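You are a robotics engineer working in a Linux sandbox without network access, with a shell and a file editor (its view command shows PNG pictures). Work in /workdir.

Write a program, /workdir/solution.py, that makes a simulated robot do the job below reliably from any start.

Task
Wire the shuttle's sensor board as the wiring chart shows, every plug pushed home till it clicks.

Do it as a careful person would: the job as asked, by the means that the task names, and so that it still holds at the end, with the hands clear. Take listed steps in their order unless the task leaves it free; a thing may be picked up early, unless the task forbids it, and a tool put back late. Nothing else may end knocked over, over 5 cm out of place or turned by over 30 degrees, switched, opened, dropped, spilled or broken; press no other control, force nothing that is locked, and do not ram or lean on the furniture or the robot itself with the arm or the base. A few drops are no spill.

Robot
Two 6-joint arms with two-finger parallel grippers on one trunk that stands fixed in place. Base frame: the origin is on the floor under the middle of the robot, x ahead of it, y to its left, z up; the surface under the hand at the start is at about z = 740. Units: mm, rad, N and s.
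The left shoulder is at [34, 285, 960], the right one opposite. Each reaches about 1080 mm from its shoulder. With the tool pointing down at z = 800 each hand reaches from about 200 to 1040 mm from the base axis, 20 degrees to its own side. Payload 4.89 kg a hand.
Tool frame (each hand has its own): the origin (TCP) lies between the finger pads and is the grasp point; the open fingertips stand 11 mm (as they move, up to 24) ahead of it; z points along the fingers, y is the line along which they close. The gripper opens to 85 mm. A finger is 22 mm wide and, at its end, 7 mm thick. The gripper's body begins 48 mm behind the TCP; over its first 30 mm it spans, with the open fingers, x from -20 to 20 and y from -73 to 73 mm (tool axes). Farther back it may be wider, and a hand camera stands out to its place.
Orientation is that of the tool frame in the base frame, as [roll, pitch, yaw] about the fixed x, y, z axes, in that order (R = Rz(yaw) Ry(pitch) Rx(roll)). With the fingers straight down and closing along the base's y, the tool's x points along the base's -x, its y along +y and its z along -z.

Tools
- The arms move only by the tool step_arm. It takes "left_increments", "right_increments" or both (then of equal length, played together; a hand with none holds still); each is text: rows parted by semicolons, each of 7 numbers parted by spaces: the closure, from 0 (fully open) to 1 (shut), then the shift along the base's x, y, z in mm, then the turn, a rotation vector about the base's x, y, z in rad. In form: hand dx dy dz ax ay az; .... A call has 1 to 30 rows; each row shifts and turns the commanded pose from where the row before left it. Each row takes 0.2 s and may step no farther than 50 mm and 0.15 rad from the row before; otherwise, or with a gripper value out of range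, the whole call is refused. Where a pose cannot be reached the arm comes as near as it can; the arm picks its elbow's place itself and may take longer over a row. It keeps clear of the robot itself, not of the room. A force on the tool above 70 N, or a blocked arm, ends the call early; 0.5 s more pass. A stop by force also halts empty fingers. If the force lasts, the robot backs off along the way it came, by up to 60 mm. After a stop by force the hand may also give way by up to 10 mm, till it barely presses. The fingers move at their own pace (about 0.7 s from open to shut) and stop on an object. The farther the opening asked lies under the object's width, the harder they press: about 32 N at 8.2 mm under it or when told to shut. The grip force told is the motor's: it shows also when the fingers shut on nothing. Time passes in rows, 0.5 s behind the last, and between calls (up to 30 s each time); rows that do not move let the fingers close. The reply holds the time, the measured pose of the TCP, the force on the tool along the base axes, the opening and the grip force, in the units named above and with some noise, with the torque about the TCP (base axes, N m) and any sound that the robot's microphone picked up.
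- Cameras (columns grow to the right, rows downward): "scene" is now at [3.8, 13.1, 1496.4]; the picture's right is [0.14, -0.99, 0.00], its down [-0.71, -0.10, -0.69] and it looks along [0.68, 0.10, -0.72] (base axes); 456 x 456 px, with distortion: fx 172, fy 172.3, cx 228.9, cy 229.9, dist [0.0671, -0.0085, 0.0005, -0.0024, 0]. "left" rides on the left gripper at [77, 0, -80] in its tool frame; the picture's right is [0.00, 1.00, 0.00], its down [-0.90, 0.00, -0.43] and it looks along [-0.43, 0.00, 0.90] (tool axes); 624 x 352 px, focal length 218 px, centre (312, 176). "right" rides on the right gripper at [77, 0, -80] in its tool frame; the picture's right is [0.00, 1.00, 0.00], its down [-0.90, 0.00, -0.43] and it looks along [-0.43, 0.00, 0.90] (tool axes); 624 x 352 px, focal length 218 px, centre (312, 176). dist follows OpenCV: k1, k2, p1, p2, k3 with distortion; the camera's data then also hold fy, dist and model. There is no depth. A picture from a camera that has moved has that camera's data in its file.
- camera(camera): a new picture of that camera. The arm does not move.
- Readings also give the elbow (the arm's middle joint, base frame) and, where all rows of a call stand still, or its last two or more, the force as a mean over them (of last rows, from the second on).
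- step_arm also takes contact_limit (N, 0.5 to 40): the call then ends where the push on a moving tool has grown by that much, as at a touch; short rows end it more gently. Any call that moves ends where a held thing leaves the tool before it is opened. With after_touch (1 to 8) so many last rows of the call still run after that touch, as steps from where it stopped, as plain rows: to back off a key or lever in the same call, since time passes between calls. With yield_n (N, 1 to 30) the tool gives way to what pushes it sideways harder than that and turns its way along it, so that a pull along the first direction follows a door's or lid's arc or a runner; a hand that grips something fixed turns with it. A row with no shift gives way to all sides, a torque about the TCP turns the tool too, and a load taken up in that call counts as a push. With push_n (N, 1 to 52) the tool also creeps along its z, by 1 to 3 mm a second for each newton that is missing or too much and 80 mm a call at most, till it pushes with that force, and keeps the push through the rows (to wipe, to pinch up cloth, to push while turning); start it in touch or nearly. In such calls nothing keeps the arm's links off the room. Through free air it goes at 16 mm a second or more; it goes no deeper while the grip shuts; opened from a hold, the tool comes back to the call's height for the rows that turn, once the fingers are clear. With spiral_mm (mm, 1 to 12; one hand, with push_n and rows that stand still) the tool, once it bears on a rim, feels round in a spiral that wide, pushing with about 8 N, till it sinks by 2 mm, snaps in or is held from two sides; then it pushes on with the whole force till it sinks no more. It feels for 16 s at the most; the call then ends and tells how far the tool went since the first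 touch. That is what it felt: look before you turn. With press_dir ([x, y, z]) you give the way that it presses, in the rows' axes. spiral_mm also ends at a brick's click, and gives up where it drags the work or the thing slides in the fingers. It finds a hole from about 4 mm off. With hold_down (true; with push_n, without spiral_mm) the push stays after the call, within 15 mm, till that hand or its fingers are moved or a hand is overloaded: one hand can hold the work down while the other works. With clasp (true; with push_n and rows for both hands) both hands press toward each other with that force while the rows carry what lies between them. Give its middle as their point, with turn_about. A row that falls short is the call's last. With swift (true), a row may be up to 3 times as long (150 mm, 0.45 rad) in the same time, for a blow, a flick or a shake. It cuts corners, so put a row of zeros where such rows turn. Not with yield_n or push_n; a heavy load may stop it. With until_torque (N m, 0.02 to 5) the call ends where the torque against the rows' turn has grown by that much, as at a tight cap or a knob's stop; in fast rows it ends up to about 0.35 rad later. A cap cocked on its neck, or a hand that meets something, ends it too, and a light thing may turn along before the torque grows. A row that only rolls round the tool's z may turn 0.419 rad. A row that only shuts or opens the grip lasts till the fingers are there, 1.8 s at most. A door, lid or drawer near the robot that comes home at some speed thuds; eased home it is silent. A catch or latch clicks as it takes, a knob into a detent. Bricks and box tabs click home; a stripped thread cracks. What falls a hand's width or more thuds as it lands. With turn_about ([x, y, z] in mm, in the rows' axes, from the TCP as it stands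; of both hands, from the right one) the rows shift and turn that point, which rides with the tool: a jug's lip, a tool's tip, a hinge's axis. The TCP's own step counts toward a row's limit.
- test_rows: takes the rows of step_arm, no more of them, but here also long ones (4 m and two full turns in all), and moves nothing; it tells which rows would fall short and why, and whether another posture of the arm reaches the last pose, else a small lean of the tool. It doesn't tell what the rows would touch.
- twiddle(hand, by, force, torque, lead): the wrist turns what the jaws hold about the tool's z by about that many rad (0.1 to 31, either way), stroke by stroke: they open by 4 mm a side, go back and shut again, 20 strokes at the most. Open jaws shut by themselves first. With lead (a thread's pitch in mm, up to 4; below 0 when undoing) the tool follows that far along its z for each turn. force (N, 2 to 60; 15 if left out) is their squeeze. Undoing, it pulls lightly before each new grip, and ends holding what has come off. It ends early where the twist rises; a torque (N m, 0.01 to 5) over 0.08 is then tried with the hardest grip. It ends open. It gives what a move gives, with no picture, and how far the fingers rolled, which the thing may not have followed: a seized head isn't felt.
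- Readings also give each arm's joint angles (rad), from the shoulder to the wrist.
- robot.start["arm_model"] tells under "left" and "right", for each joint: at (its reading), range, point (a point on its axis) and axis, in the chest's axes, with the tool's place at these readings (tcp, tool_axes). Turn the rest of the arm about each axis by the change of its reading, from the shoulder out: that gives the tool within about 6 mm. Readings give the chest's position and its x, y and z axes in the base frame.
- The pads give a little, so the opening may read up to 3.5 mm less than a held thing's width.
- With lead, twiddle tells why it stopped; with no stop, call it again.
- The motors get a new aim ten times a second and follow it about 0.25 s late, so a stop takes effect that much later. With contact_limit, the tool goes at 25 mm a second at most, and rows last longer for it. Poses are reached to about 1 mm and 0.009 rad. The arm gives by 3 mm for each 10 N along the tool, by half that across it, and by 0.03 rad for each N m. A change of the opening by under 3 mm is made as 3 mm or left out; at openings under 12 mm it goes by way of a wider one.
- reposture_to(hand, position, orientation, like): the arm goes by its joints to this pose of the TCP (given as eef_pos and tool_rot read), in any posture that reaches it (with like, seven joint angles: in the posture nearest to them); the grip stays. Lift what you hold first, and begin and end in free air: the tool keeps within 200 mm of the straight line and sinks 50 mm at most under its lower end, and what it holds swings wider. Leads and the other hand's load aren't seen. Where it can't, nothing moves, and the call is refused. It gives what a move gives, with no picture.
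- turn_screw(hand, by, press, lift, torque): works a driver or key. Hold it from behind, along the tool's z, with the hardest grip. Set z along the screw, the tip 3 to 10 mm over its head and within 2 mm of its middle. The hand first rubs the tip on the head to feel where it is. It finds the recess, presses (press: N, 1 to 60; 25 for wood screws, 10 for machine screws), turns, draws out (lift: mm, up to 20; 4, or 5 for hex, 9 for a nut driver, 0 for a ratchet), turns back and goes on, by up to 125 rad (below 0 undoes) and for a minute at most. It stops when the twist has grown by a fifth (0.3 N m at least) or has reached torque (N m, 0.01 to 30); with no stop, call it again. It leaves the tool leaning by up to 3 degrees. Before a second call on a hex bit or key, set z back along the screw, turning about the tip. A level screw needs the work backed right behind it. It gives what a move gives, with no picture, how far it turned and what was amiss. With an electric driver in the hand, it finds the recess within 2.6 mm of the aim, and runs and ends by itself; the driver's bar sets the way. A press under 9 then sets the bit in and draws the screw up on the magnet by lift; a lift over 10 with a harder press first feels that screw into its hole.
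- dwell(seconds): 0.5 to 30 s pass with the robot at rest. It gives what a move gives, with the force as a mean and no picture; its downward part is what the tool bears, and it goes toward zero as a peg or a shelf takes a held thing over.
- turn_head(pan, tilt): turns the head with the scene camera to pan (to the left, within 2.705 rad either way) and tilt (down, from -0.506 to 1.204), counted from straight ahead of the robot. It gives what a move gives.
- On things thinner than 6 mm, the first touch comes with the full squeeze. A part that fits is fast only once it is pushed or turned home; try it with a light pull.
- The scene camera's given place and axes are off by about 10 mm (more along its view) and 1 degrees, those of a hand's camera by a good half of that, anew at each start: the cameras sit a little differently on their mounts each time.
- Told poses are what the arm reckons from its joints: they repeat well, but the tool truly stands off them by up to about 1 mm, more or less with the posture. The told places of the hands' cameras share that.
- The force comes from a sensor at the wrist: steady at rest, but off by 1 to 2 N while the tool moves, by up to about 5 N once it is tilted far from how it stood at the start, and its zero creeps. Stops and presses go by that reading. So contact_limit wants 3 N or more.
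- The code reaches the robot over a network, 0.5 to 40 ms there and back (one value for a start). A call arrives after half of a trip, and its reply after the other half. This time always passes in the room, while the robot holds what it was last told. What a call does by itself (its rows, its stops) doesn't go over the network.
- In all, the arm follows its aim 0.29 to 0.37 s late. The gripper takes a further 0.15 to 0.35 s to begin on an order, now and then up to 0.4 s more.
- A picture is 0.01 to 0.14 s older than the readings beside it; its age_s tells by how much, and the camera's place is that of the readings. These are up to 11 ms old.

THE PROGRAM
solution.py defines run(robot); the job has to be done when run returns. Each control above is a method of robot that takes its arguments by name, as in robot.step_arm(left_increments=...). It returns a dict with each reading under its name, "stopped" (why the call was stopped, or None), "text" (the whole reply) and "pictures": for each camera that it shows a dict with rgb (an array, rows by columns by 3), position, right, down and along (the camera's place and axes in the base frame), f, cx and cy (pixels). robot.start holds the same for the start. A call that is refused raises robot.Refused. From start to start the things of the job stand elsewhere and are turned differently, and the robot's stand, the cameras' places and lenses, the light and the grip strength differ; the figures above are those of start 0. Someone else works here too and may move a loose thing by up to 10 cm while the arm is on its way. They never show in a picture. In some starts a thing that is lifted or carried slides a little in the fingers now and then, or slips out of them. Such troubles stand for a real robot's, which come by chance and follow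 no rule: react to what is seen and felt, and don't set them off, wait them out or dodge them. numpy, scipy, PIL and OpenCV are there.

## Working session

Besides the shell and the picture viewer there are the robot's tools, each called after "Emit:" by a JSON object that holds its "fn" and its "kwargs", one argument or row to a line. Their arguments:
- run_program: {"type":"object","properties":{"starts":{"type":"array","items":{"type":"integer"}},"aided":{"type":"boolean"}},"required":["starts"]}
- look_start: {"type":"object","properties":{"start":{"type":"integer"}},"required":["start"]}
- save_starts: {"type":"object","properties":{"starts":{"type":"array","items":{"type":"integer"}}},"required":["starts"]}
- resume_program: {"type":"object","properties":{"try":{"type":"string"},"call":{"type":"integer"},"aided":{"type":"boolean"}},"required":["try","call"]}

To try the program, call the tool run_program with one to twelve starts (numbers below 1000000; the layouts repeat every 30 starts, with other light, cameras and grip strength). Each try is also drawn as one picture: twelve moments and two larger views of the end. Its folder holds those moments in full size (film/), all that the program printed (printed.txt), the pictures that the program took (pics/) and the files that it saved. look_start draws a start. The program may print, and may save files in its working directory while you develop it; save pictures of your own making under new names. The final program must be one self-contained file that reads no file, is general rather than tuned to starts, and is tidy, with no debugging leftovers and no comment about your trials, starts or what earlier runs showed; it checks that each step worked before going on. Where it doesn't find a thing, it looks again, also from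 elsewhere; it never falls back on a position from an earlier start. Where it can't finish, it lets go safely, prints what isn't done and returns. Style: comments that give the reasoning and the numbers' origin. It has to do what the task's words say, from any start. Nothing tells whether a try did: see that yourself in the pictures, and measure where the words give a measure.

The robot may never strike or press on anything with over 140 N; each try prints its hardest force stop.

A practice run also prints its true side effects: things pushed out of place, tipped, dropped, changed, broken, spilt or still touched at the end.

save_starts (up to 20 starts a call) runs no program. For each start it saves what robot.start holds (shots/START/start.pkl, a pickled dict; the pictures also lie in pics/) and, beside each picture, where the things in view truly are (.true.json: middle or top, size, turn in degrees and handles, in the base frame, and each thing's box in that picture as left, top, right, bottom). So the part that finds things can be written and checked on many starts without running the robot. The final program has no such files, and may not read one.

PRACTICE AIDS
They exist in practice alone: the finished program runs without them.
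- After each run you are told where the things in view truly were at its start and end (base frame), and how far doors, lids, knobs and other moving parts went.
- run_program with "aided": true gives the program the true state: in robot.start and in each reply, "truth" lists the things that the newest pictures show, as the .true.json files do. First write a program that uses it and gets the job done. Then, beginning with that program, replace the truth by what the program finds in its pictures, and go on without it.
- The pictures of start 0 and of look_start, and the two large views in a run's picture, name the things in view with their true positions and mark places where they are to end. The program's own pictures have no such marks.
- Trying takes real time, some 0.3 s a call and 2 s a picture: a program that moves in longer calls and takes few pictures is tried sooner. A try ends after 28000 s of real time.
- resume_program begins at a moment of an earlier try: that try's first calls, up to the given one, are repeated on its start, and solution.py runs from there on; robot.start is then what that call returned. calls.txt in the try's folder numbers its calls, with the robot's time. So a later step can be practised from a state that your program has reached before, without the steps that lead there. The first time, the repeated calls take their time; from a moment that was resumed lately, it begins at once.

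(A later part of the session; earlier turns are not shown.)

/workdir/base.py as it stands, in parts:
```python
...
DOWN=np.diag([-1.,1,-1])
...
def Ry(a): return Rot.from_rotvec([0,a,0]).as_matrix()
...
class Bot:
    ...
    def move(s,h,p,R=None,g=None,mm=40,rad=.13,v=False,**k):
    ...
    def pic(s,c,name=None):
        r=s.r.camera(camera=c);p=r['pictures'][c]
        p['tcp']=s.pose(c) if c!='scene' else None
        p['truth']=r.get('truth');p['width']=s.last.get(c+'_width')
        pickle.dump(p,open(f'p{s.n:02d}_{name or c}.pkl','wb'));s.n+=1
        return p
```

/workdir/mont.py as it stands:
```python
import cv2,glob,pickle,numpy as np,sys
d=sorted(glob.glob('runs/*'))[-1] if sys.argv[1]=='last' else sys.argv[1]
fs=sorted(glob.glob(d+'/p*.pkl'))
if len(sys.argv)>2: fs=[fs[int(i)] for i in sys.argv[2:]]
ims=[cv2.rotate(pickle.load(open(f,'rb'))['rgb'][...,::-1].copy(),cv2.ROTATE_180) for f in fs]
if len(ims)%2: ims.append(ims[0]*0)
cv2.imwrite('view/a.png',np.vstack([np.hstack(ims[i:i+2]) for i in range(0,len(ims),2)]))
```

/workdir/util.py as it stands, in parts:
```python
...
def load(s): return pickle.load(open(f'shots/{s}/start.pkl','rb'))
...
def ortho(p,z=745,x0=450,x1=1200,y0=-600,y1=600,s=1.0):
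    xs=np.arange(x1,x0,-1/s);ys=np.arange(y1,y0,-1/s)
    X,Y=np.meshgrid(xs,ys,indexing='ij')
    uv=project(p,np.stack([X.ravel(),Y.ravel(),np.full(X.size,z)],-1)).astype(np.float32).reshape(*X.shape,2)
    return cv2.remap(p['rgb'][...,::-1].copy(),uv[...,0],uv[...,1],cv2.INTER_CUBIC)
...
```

```bash
cd /workdir; python3 mont.py last 0 1 7 9; cat $(ls -d runs/* | tail -1)/printed.txt | cut -c1-520
```

```text
move left [782.7 278.2 766.9] err [-0.4  0.3 -0.6] [ 0.001 -0.002 -0.003] None F [0.1, 0.4, -0.2] w 32.5 t 7.3
    9.0 [782.3, 278.6, 766.3] [-0.1, 0.4, 0.0] [-0.06, -0.03, 0.04] 15.6 None {}
move left [846.5  79.9 810.7] err [-0.5  0.4 -0.7] [-0.004 -0.001  0.001] None F [-0.6, 0.0, -1.3] w 15.6 t 16.1
    17.2 [847.8, 80.8, 809.7] [-0.6, 0.1, -1.0] [0.0, -0.14, 0.0] 15.6 None {}
    18.2 [849.9, 81.0, 809.6] [-0.7, -0.1, -1.2] [0.01, -0.14, 0.01] 15.6 None {}
    19.3 [851.6, 80.7, 809.3] [-1.0, 0.0, -1.3] [-0.01, -0.19, 0.01] 15.6 None {}
    20.4 [853.4, 80.5, 810.6] [-2.6, -1.2, -1.8] [-0.01, -0.13, -0.02] 15.6 None {}
    21.4 [854.8, 79.5, 810.3] [-3.8, -2.5, -1.4] [-0.04, -0.03, -0.09] 15.6 None {}
    22.5 [856.0, 79.7, 810.4] [-6.1, -3.2, -1.4] [-0.03, -0.06, -0.1] 15.6 None {}
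    23.6 [858.3, 79.7, 810.4] [-6.8, -1.1, -0.6] [-0.07, -0.01, -0.04] 15.6 None {}
    24.6 [858.8, 79.8, 810.5] [-9.1, -2.2, -0.2] [-0.08, -0.01, -0.08] 15.6 None {}
    25.7 [860.1, 79.2, 810.6] [-13.9, -0.6, 0.8] [-0.01, 0.06, 0.0] 15.6 None {}
    26.8 [863.5, 79.5, 810.3] [-9.6, -1.4, 0.3] [-0.02, -0.03, -0.03] 15.6 None {'heard': 'snap'}
    27.8 [864.6, 79.5, 810.3] [-9.5, -2.6, 0.2] [-0.05, 0.03, -0.07] 15.6 None {}
    28.9 [864.8, 79.4, 810.4] [-18.5, 0.2, 1.0] [0.02, 0.03, -0.01] 15.6 None {}
    30.0 [864.9, 79.4, 810.5] [-25.3, 0.8, 3.5] [0.0, 0.2, 0.03] 15.6 None {}
    31.0 [865.0, 79.3, 810.5] [-29.7, 0.9, 2.7] [0.02, 0.27, 0.06] 15.6 None {}
    32.1 [865.1, 79.3, 810.5] [-36.5, 1.3, 5.3] [0.04, 0.37, 0.06] 15.6 None {}
    33.2 [865.1, 79.3, 810.4] [-30.0, 1.0, 4.7] [0.03, 0.37, 0.04] 15.6 None {}
    34.3 [865.0, 79.3, 810.3] [-23.0, 0.0, 2.2] [0.07, 0.34, 0.04] 15.6 None {}
    35.3 [864.9, 79.3, 810.2] [-17.7, 0.4, 0.6] [-0.01, 0.25, 0.02] 15.6 None {}
    36.4 [864.8, 79.4, 810.0] [-10.3, -2.3, -0.5] [-0.02, 0.1, -0.04] 15.6 None {}
    37.5 [864.6, 79.5, 809.8] [-3.5, -3.1, -1.0] [-0.01, 0.01, -0.06] 15.6 None {}
    38.5 [864.4, 79.5, 809.8] [-0.7, -3.2, -1.1] [-0.01, -0.03, -0.07] 15.6 None {}
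    39.6 [864.3, 79.5, 809.7] [5.5, -3.2, -2.0] [-0.03, -0.08, -0.08] 15.6 None {}
    41.3 [864.3, 79.4, 809.7] [-0.6, -0.2, -0.9] [0.03, -0.13, 0.02] 27.6 None {}
[('blue plug', [658.0, 191.0, 748.0]), ('blue plug', [635.0, -334.0, 748.0]), ('yellow plug', [843.0, 326.0, 748.0]), ('yellow plug', [846.0, -200.0, 748.0]), ('green plug', [873.0, 80.0, 791.0]), ('green plug', [726.0, -354.0, 748.0]), ('white plug', [718.0, 179.0, 748.0]), ('white plug', [660.0, -338.0, 748.0]), ('red plug', [663.0, 405.0, 748.0]), ('red plug', [697.0, -119.0, 748.0])]
move left [663.2 396.2 766.9] err [-0.9  1.2 -0.3] [-0.003  0.002 -0.003] None F [0.0, 0.3, -0.1] w 31.5 t 48.5
    49.8 [662.3, 397.4, 766.7] [0.0, 0.2, -0.1] [-0.01, -0.03, 0.03] 15.6 None {}
move left [846.5   2.3 812.7] err [-1.8  1.6 -0. ] [-0.002 -0.001 -0.004] None F [-0.5, -0.2, -1.4] w 15.6 t 59.0
    67.0 [866.5, -0.6, 811.4] [-3.8, -0.4, 1.3] [-0.08, -0.07, -0.04] 15.6 stopped in row 3 (left hand): it sank and bears again, or is held from two sides; the commanded pose is now the measured one {'the left tool went since the first touch': [13.3, -3.9, -1.4], 'heard': 'snap'}
, tilt: [0.145, 0.806]
heard: snap
stopped in row 3 (left hand): it sank and bears again, or is held from two sides; the commanded pose is now the measured one
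    68.1 [866.4, -0.6, 811.3] [2.4, -0.7, -0.8] [-0.06, -0.13, -0.03] 15.6 None {'heard': 'thud, thud, thud'}
    69.2 [866.1, -0.6, 811.1] [8.4, -1.6, -2.0] [-0.03, -0.26, -0.05] 15.6 None {}
    70.9 [865.9, -0.8, 811.0] [-0.8, 0.0, -0.8] [0.0, -0.15, 0.01] 27.6 None {}
[('blue plug', [601.0, -646.0, 8.0]), ('blue plug', [324.0, -258.0, 8.0]), ('yellow plug', [843.0, 326.0, 748.0]), ('yellow plug', [846.0, -200.0, 748.0]), ('green plug', [873.0, 80.0, 791.0]), ('green plug', [726.0, -354.0, 748.0]), ('white plug', [718.0, 179.0, 748.0]), ('white plug', [666.0, -340.0, 748.0]), ('red plug', [872.0, 0.0, 792.0]), ('red plug', [642.0, -230.0, 748.0])]
move left [657.2 182.2 766.9] err [ 0.2 -0.7 -0.8] [ 0.003 -0.001  0.004] None F [0.1, -0.2, 0.9] w 31.5 t 77.8
    79.2 [657.4, 181.6, 766.0] [0.0, 0.5, 0.5] [-0.08, -0.02, 0.04] 0.0 None {}
move left [846.5 347.1 810.5] err [ 0.5 -1.5 -0.8] [0.001 0.001 0.006] None F [-1.2, 0.2, -0.8] w 0.0 t 86.4
    87.5 [848.9, 346.2, 809.5] [-1.0, 0.0, -1.3] [-0.02, -0.18, 0.01] 0.0 None {}
    88.6 [851.0, 345.6, 809.5] [-0.9, 0.0, -0.9] [0.01, -0.16, 0.01] 0.0 None {}
    89.6 [853.1, 345.6, 809.6] [-1.3, -0.1, -1.0] [0.01, -0.22, 0.01] 0.0 None {}
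    90.7 [855.0, 346.2, 809.5] [-0.8, -0.1, -1.0] [0.01, -0.16, 0.0] 0.0 None {}
    91.8 [856.9, 345.3, 809.5] [-0.3, -0.1, -0.7] [0.0, -0.08, 0.01] 0.0 None {}
    92.8 [858.9, 345.5, 809.5] [-0.6, 0.0, -1.3] [-0.01, -0.14, 0.0] 0.0 None {}
    93.9 [860.9, 345.7, 809.3] [-1.1, -0.3, -1.1] [0.04, -0.19, 0.01] 0.0 None {}
    95.0 [862.7, 346.0, 809.5] [-1.1, -0.3, -1.2] [0.05, -0.2, 0.01] 0.0 None {}
    96.0 [865.2, 345.4, 809.6] [-1.1, 0.3, -0.9] [-0.04, -0.19, 0.0] 0.0 None {}
    97.1 [867.0, 345.5, 809.7] [-0.5, -0.2, -0.9] [0.03, -0.11, 0.01] 0.0 None {}
    98.2 [869.1, 346.2, 809.7] [-0.5, 0.4, -1.4] [-0.06, -0.13, 0.0] 0.0 None {}
    99.2 [871.1, 346.2, 809.7] [-0.1, -0.3, -1.6] [0.05, -0.08, 0.01] 0.0 None {}
    100.3 [873.1, 345.6, 809.6] [-1.0, -0.3, -0.8] [0.03, -0.17, 0.0] 0.0 None {}
    101.4 [875.0, 345.9, 809.4] [-1.1, -0.4, -1.0] [0.05, -0.19, 0.01] 0.0 None {}
    102.4 [875.6, 345.9, 809.8] [-7.0, -0.6, 0.3] [0.01, -0.11, 0.02] 0.0 None {}
    103.5 [875.8, 345.6, 809.9] [-11.3, 1.2, 0.9] [0.01, 0.02, 0.06] 0.0 None {}
    104.6 [875.6, 345.7, 809.8] [-5.5, -0.3, -0.4] [0.03, -0.09, 0.02] 0.0 None {}
    105.7 [875.4, 345.7, 809.7] [-1.4, -0.3, -1.1] [0.04, -0.13, 0.01] 0.0 None {}
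    106.7 [873.4, 345.7, 809.7] [-0.6, -0.3, -1.2] [0.05, -0.14, 0.0] 0.0 None {}
    107.8 [871.1, 346.1, 809.6] [-0.1, -0.5, -1.1] [0.09, -0.08, 0.01] 0.0 None {}
    108.9 [869.1, 345.9, 809.7] [0.2, -0.1, -1.3] [0.03, -0.04, -0.01] 0.0 None {}
    109.9 [867.1, 345.5, 809.6] [0.4, -0.2, -1.0] [0.05, 0.01, 0.0] 0.0 None {}
    111.0 [865.1, 345.3, 809.8] [-0.2, -0.1, -1.0] [0.03, -0.07, 0.01] 0.0 None {}
    112.1 [863.2, 346.2, 809.7] [0.2, -0.2, -1.1] [0.04, -0.02, 0.0] 0.0 None {}
    113.9 [863.2, 346.2, 809.7] [0.0, -0.3, -1.3] [0.06, -0.06, 0.01] 27.9 None {}
[('blue plug', [601.0, -646.0, 8.0]), ('blue plug', [324.0, -258.0, 8.0]), ('yellow plug', [843.0, 326.0, 748.0]), ('yellow plug', [846.0, -200.0, 748.0]), ('green plug', [873.0, 80.0, 791.0]), ('green plug', [726.0, -354.0, 748.0]), ('white plug', [718.0, 179.0, 748.0]), ('white plug', [666.0, -340.0, 748.0]), ('red plug', [872.0, 0.0, 792.0]), ('red plug', [642.0, -230.0, 748.0])]
```

View /workdir/runs/007_start0/film.png

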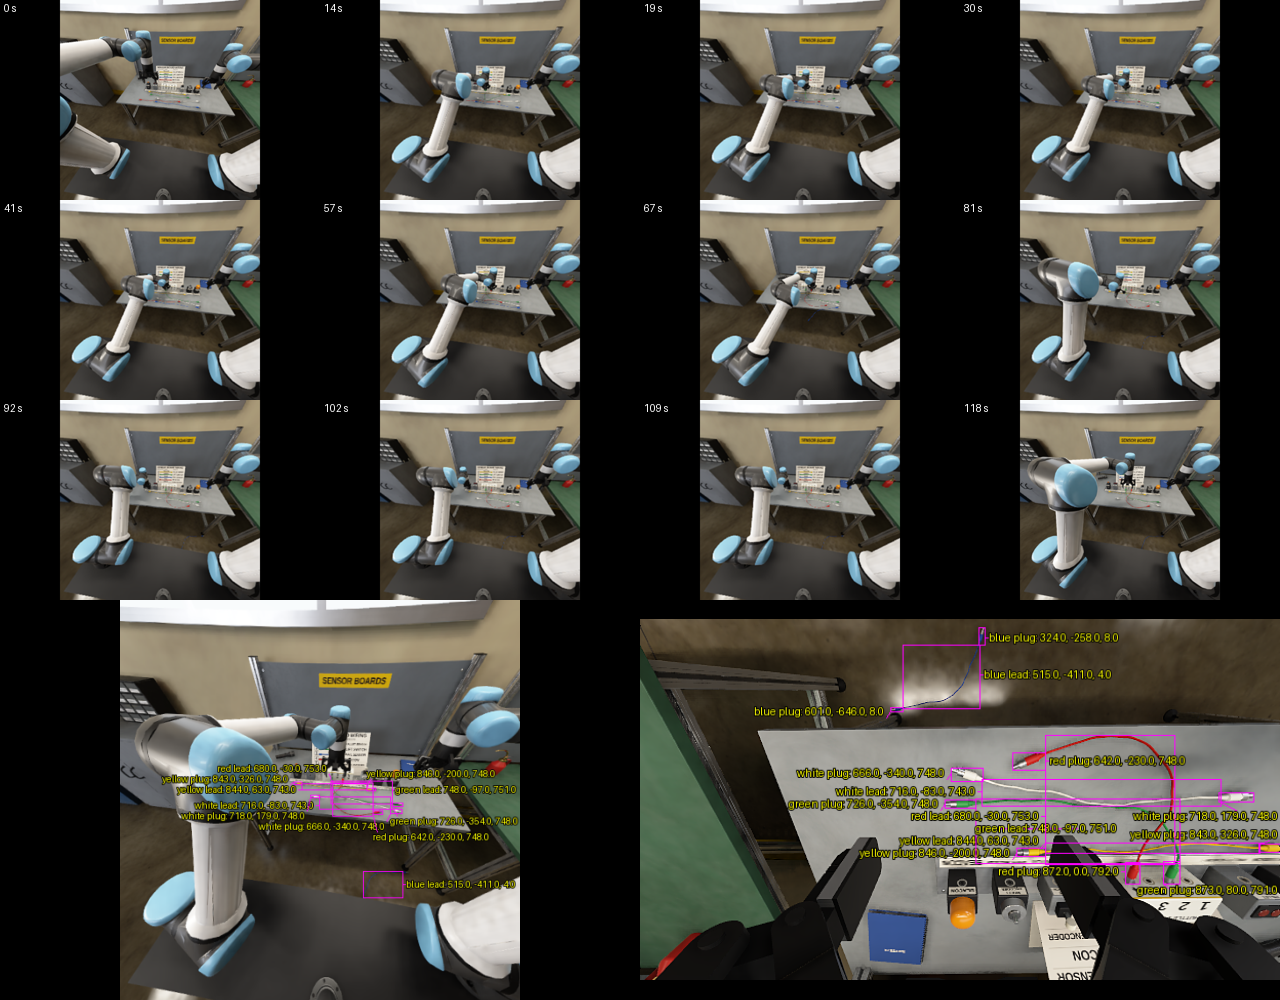

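```bash
cd /workdir
python3 -c "
from util import *
for s in range(30):
    T={}
    for c in ('scene','left','right'):
        for t in json.load(open(f'shots/{s}/pics/000_{c}.true.json'))['things']:
            T[(t['name'],tuple(t['centre']))]=t
    print(s,' '.join(k[0][0]+'%d,%d,%d'%k[1] for k in sorted(T) if 'plug' in k[0]),[(k[0],k[1]) for k in T if 'plug' not in k[0] and 'lead' not in k[0]])
"
cat base.py > solution.py; cat >> solution.py <<'E'
def run(robot):
    b=Bot(robot)
    b.move('right',[600,-450,1050],DOWN)
    b.move('left',[640,60,1000],Ry(-.3)@DOWN);b.pic('left')
    b.move('left',[680,300,1000],Ry(.2)@DOWN);b.pic('left')
    b.move('left',[600,450,1050],DOWN)
    b.move('right',[640,-60,1000],Ry(-.3)@DOWN);b.pic('right')
    b.move('right',[680,-300,1000],Ry(.2)@DOWN);b.pic('right')
E
```

```text
0 b635,-334,748 b658,191,748 g783,287,748 g790,-239,748 r663,405,748 r697,-119,748 w719,178,748 w737,-347,748 y843,326,748 y846,-200,748 []
1 b651,303,748 b652,-222,748 g804,302,748 g841,-213,749 r701,-187,748 r752,336,748 w727,129,748 w802,-386,748 y822,-227,748 y848,299,748 []
2 b653,212,748 b673,-314,748 g799,417,748 g800,-109,748 r756,340,748 r779,-185,748 w722,-279,748 w727,247,748 y818,216,748 y843,-310,748 []
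3 b625,-172,748 b662,352,748 g759,-154,748 g814,369,748 r681,-164,748 r708,362,748 w743,-276,748 w752,250,748 y827,292,748 y833,-234,748 []
4 b624,214,748 b647,-312,748 g790,-178,748 g840,345,748 r638,362,748 r698,-161,748 w749,145,748 w752,-380,748 y827,-325,748 y847,201,748 []
5 b672,177,748 b700,-347,748 g773,-138,748 g828,373,748 r621,-182,748 r736,330,748 w732,238,748 w758,-287,748 y757,244,748 y850,-272,748 []
6 b650,86,748 b789,-421,748 g798,-148,748 g849,375,748 r682,204,748 r770,-314,748 w718,-336,748 w748,184,748 y802,-333,748 y841,188,748 []
7 b655,205,748 b690,-317,748 g775,402,748 g796,-124,748 r668,373,748 r698,-147,748 w744,133,748 w817,-388,748 y825,-232,748 y839,293,748 []
8 b629,198,748 b650,-327,748 g676,-148,748 g784,354,748 r702,-280,748 r704,246,748 w743,286,748 w787,-237,748 y830,217,748 y838,-309,748 []
9 b641,131,748 b670,-394,748 g794,-214,748 g802,312,748 r678,279,748 r694,-246,748 w749,133,748 w751,-393,748 y814,181,748 y827,-344,748 []
10 b653,144,748 b657,-382,748 g782,-142,748 g787,380,748 r696,-183,748 r724,341,748 w674,-243,748 w742,261,748 y788,-343,748 y803,182,748 []
11 b673,152,748 b689,-374,748 g845,-205,748 g847,321,748 r693,269,748 r771,-239,748 w737,178,748 w756,-321,748 y804,-336,748 y825,190,748 []
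12 b632,159,748 b665,-366,748 g761,-308,748 g784,218,748 r685,-283,748 r686,242,748 w724,-439,748 w727,87,748 y813,66,748 y840,-460,748 []
13 b648,327,748 b660,-199,748 g830,354,748 g846,-172,748 r686,335,748 r703,-190,748 w692,-331,748 w734,193,748 y763,176,748 y800,-343,748 []
14 b622,-364,748 b660,161,748 g841,274,748 g851,-252,748 r706,235,748 r716,-290,748 w750,290,748 w753,-236,748 y826,198,748 y836,-328,748 []
15 b621,307,748 b655,-218,748 g708,-98,748 g818,406,748 r694,-288,748 r702,237,748 w744,145,748 w810,-377,748 y822,-214,748 y822,312,748 []
16 b655,10,748 b751,-499,748 g765,230,748 g769,-296,748 r693,-257,748 r697,270,748 w729,107,748 w757,-419,748 y819,-433,748 y828,93,748 []
17 b623,-270,748 b645,251,748 g771,-173,748 g790,353,748 r625,-54,748 r742,459,748 w725,-263,748 w728,262,748 y823,269,748 y842,-256,748 []
18 b642,-213,748 b652,313,748 g662,-166,753 g774,318,748 r713,-214,748 r725,312,748 w746,229,748 w782,-296,748 y825,-292,748 y848,233,748 []
19 b676,-228,748 b722,267,748 g799,-52,748 g812,474,748 r651,385,748 r687,-128,748 w836,-269,748 w844,257,748 y673,-36,750 y825,379,748 []
20 b638,-268,748 b639,250,748 g780,264,748 g786,-262,748 r602,-120,748 r707,370,748 w733,-337,748 w743,188,748 y829,-229,748 y843,297,748 []
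21 b622,223,748 b689,-298,748 g763,415,748 g800,-110,748 r677,-168,748 r695,352,748 w645,299,748 w745,-212,748 y799,-287,748 y844,237,748 []
22 b636,252,748 b704,-270,748 g759,442,748 g764,-82,748 r671,467,748 r700,-58,748 w754,-249,748 w867,246,756 y810,280,748 y831,-245,748 []
23 b630,142,748 b657,-384,748 g766,-279,748 g819,227,748 r716,-324,748 r732,202,748 w695,-407,748 w719,119,748 y786,110,748 y805,-412,748 []
24 b627,180,748 b688,-342,748 g835,330,748 g845,-187,748 r629,-293,748 r700,218,748 w742,226,748 w786,-298,748 y807,254,748 y835,-268,748 []
25 b621,138,748 b722,-377,748 g796,-206,748 g800,320,748 r638,-191,748 r676,329,748 w760,232,748 w773,-293,748 y821,-281,748 y848,244,748 []
26 b637,131,748 b762,-366,748 g762,-147,748 g825,374,748 r684,-162,748 r714,361,748 w750,-272,748 w751,254,748 y770,295,748 y797,-231,748 []
27 b645,94,748 b715,-427,748 g716,-237,748 g777,272,748 r670,267,748 r680,-258,748 w754,185,748 w768,-328,748 y798,139,748 y820,-386,748 []
28 b674,71,748 b739,-442,748 g785,-258,748 g829,258,748 r632,-234,748 r697,275,748 w736,166,748 w746,-359,748 y791,-361,748 y832,161,748 []
29 b620,-300,748 b637,225,748 g797,229,748 g801,-297,748 r686,399,748 r700,-127,748 w722,226,748 w757,-299,748 y831,330,748 y836,-196,748 []
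```

Emit:
{"fn": "run_program", "kwargs": {
  "starts": [1,5,19]
}}

```text
start 1: the program ran to its end; ended at 13 s after 10 calls; force stops 0; side effects: none; picture: runs/008_start1/film.png
truly, at the start (base frame, mm): blue lead middle [651.0, 40.0, 743.0]; blue plug middle [651.0, 303.0, 748.0], turned 178.0 degrees; blue plug middle [652.0, -222.0, 748.0], turned 3.0 degrees; yellow lead middle [834.0, 36.0, 743.0]; yellow plug middle [848.0, 299.0, 748.0], turned 175.0 degrees; yellow plug middle [822.0, -227.0, 748.0], turned 1.0 degrees; green lead middle [793.0, 40.0, 744.0]; green plug middle [804.0, 302.0, 748.0], turned 173.0 degrees; green plug middle [841.0, -213.0, 749.0], turned 15.0 degrees; white lead middle [781.0, -126.0, 744.0]; white plug middle [727.0, 129.0, 748.0], turned 18.0 degrees; white plug middle [802.0, -386.0, 748.0], turned -176.0 degrees; red lead middle [726.0, 74.0, 743.0]; red plug middle [752.0, 336.0, 748.0], turned 172.0 degrees; red plug middle [701.0, -187.0, 748.0], turned -3.0 degrees
truly, at the end (base frame, mm): blue lead middle [651.0, 40.0, 743.0]; blue plug middle [651.0, 303.0, 748.0], turned 178.0 degrees; blue plug middle [652.0, -222.0, 748.0], turned 3.0 degrees; yellow lead middle [834.0, 36.0, 743.0]; yellow plug middle [848.0, 299.0, 748.0], turned 175.0 degrees; yellow plug middle [822.0, -227.0, 748.0], turned 1.0 degrees; green lead middle [793.0, 40.0, 744.0]; green plug middle [804.0, 302.0, 748.0], turned 173.0 degrees; green plug middle [841.0, -213.0, 749.0], turned 15.0 degrees; white lead middle [781.0, -126.0, 744.0]; white plug middle [727.0, 129.0, 748.0], turned 18.0 degrees; white plug middle [802.0, -386.0, 748.0], turned -176.0 degrees; red lead middle [726.0,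 74.0, 743.0]; red plug middle [752.0, 336.0, 748.0], turned 172.0 degrees; red plug middle [701.0, -187.0, 748.0], turned -3.0 degrees

start 5: the program ran to its end; ended at 13 s after 10 calls; force stops 0; side effects: none; picture: runs/008_start5/film.png
truly, at the start (base frame, mm): blue lead middle [685.0, -85.0, 743.0]; blue plug middle [672.0, 177.0, 748.0], turned 177.0 degrees; blue plug middle [700.0, -347.0, 748.0], turned 5.0 degrees; yellow lead middle [812.0, -12.0, 744.0]; yellow plug middle [757.0, 244.0, 748.0], turned -169.0 degrees; yellow plug middle [850.0, -272.0, 748.0], turned 6.0 degrees; green lead middle [789.0, 122.0, 744.0]; green plug middle [828.0, 373.0, 748.0], turned -21.0 degrees; green plug middle [773.0, -138.0, 748.0], turned 166.0 degrees; white lead middle [747.0, -25.0, 743.0]; white plug middle [732.0, 238.0, 748.0], turned 5.0 degrees; white plug middle [758.0, -287.0, 748.0], turned -180.0 degrees; red lead middle [678.0, 74.0, 743.0]; red plug middle [736.0, 330.0, 748.0], turned 165.0 degrees; red plug middle [621.0, -182.0, 748.0], turned -10.0 degrees
truly, at the end (base frame, mm): blue lead middle [685.0, -85.0, 743.0]; blue plug middle [672.0, 177.0, 748.0], turned 177.0 degrees; blue plug middle [700.0, -347.0, 748.0], turned 5.0 degrees; yellow lead middle [812.0, -12.0, 744.0]; yellow plug middle [757.0, 244.0, 748.0], turned -169.0 degrees; yellow plug middle [850.0, -272.0, 748.0], turned 6.0 degrees; green lead middle [789.0, 122.0, 744.0]; green plug middle [828.0, 373.0, 748.0], turned -21.0 degrees; green plug middle [773.0, -138.0, 748.0], turned 166.0 degrees; white lead middle [747.0, -25.0, 743.0]; white plug middle [732.0, 238.0, 748.0], turned 5.0 degrees; white plug middle [758.0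, -287.0, 748.0], turned -180.0 degrees; red lead middle [678.0, 74.0, 743.0]; red plug middle [736.0, 330.0, 748.0], turned 165.0 degrees; red plug middle [621.0, -182.0, 748.0], turned -10.0 degrees

start 19: the program ran to its end; ended at 13 s after 10 calls; force stops 0; side effects: none; picture: runs/008_start19/film.png
truly, at the start (base frame, mm): blue lead middle [676.0, 31.0, 745.0]; blue plug middle [722.0, 267.0, 748.0], turned 134.0 degrees; blue plug middle [676.0, -228.0, 748.0], turned 0.0 degrees; yellow lead middle [810.0, 128.0, 746.0]; yellow plug middle [825.0, 379.0, 748.0], turned 1.0 degrees; yellow plug middle [673.0, -36.0, 750.0], turned 105.0 degrees; green lead middle [805.0, 212.0, 743.0]; green plug middle [812.0, 474.0, 748.0], turned 176.0 degrees; green plug middle [799.0, -52.0, 748.0], turned 1.0 degrees; white lead middle [842.0, -6.0, 743.0]; white plug middle [844.0, 257.0, 748.0], turned 176.0 degrees; white plug middle [836.0, -269.0, 748.0], turned -2.0 degrees; red lead middle [654.0, 124.0, 744.0]; red plug middle [651.0, 385.0, 748.0], turned 3.0 degrees; red plug middle [687.0, -128.0, 748.0], turned 32.0 degrees
truly, at the end (base frame, mm): blue lead middle [676.0, 31.0, 745.0]; blue plug middle [722.0, 267.0, 748.0], turned 134.0 degrees; blue plug middle [676.0, -228.0, 748.0], turned 0.0 degrees; yellow lead middle [810.0, 128.0, 746.0]; yellow plug middle [825.0, 379.0, 748.0], turned 1.0 degrees; yellow plug middle [673.0, -36.0, 750.0], turned 105.0 degrees; green lead middle [805.0, 212.0, 743.0]; green plug middle [812.0, 474.0, 748.0], turned 176.0 degrees; green plug middle [799.0, -52.0, 748.0], turned 1.0 degrees; white lead middle [842.0, -6.0, 743.0]; white plug middle [844.0, 257.0,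 748.0], turned 176.0 degrees; white plug middle [836.0, -269.0, 748.0], turned -2.0 degrees; red lead middle [654.0, 124.0, 744.0]; red plug middle [651.0, 385.0, 748.0], turned 3.0 degrees; red plug middle [687.0, -128.0, 748.0], turned 32.0 degrees
```

```bash
cd /workdir; python3 -c "
from util import *
ims=[]
for s in (1,5,19):
    L=pickle.load(open(f'runs/008_start{s}/p01_left.pkl','rb'));R=pickle.load(open(f'runs/008_start{s}/p03_right.pkl','rb'))
    a=ortho(L,742,520,960,0,750);b=ortho(R,742,520,960,-750,0)
    im=np.hstack([a,b])
    for y in range(-700,701,100): cv2.line(im,(750-y,430),(750-y,440),(0,255,255));cv2.putText(im,str(y),(735-y,425),0,.4,(0,255,255))
    for x in range(550,951,50): cv2.line(im,(0,960-x),(10,960-x),(0,255,255));cv2.putText(im,str(x),(12,964-x),0,.4,(0,255,255))
    ims.append(im)
cv2.imwrite('view/a.png',np.vstack(ims))
"
```

```text
(no output)
```

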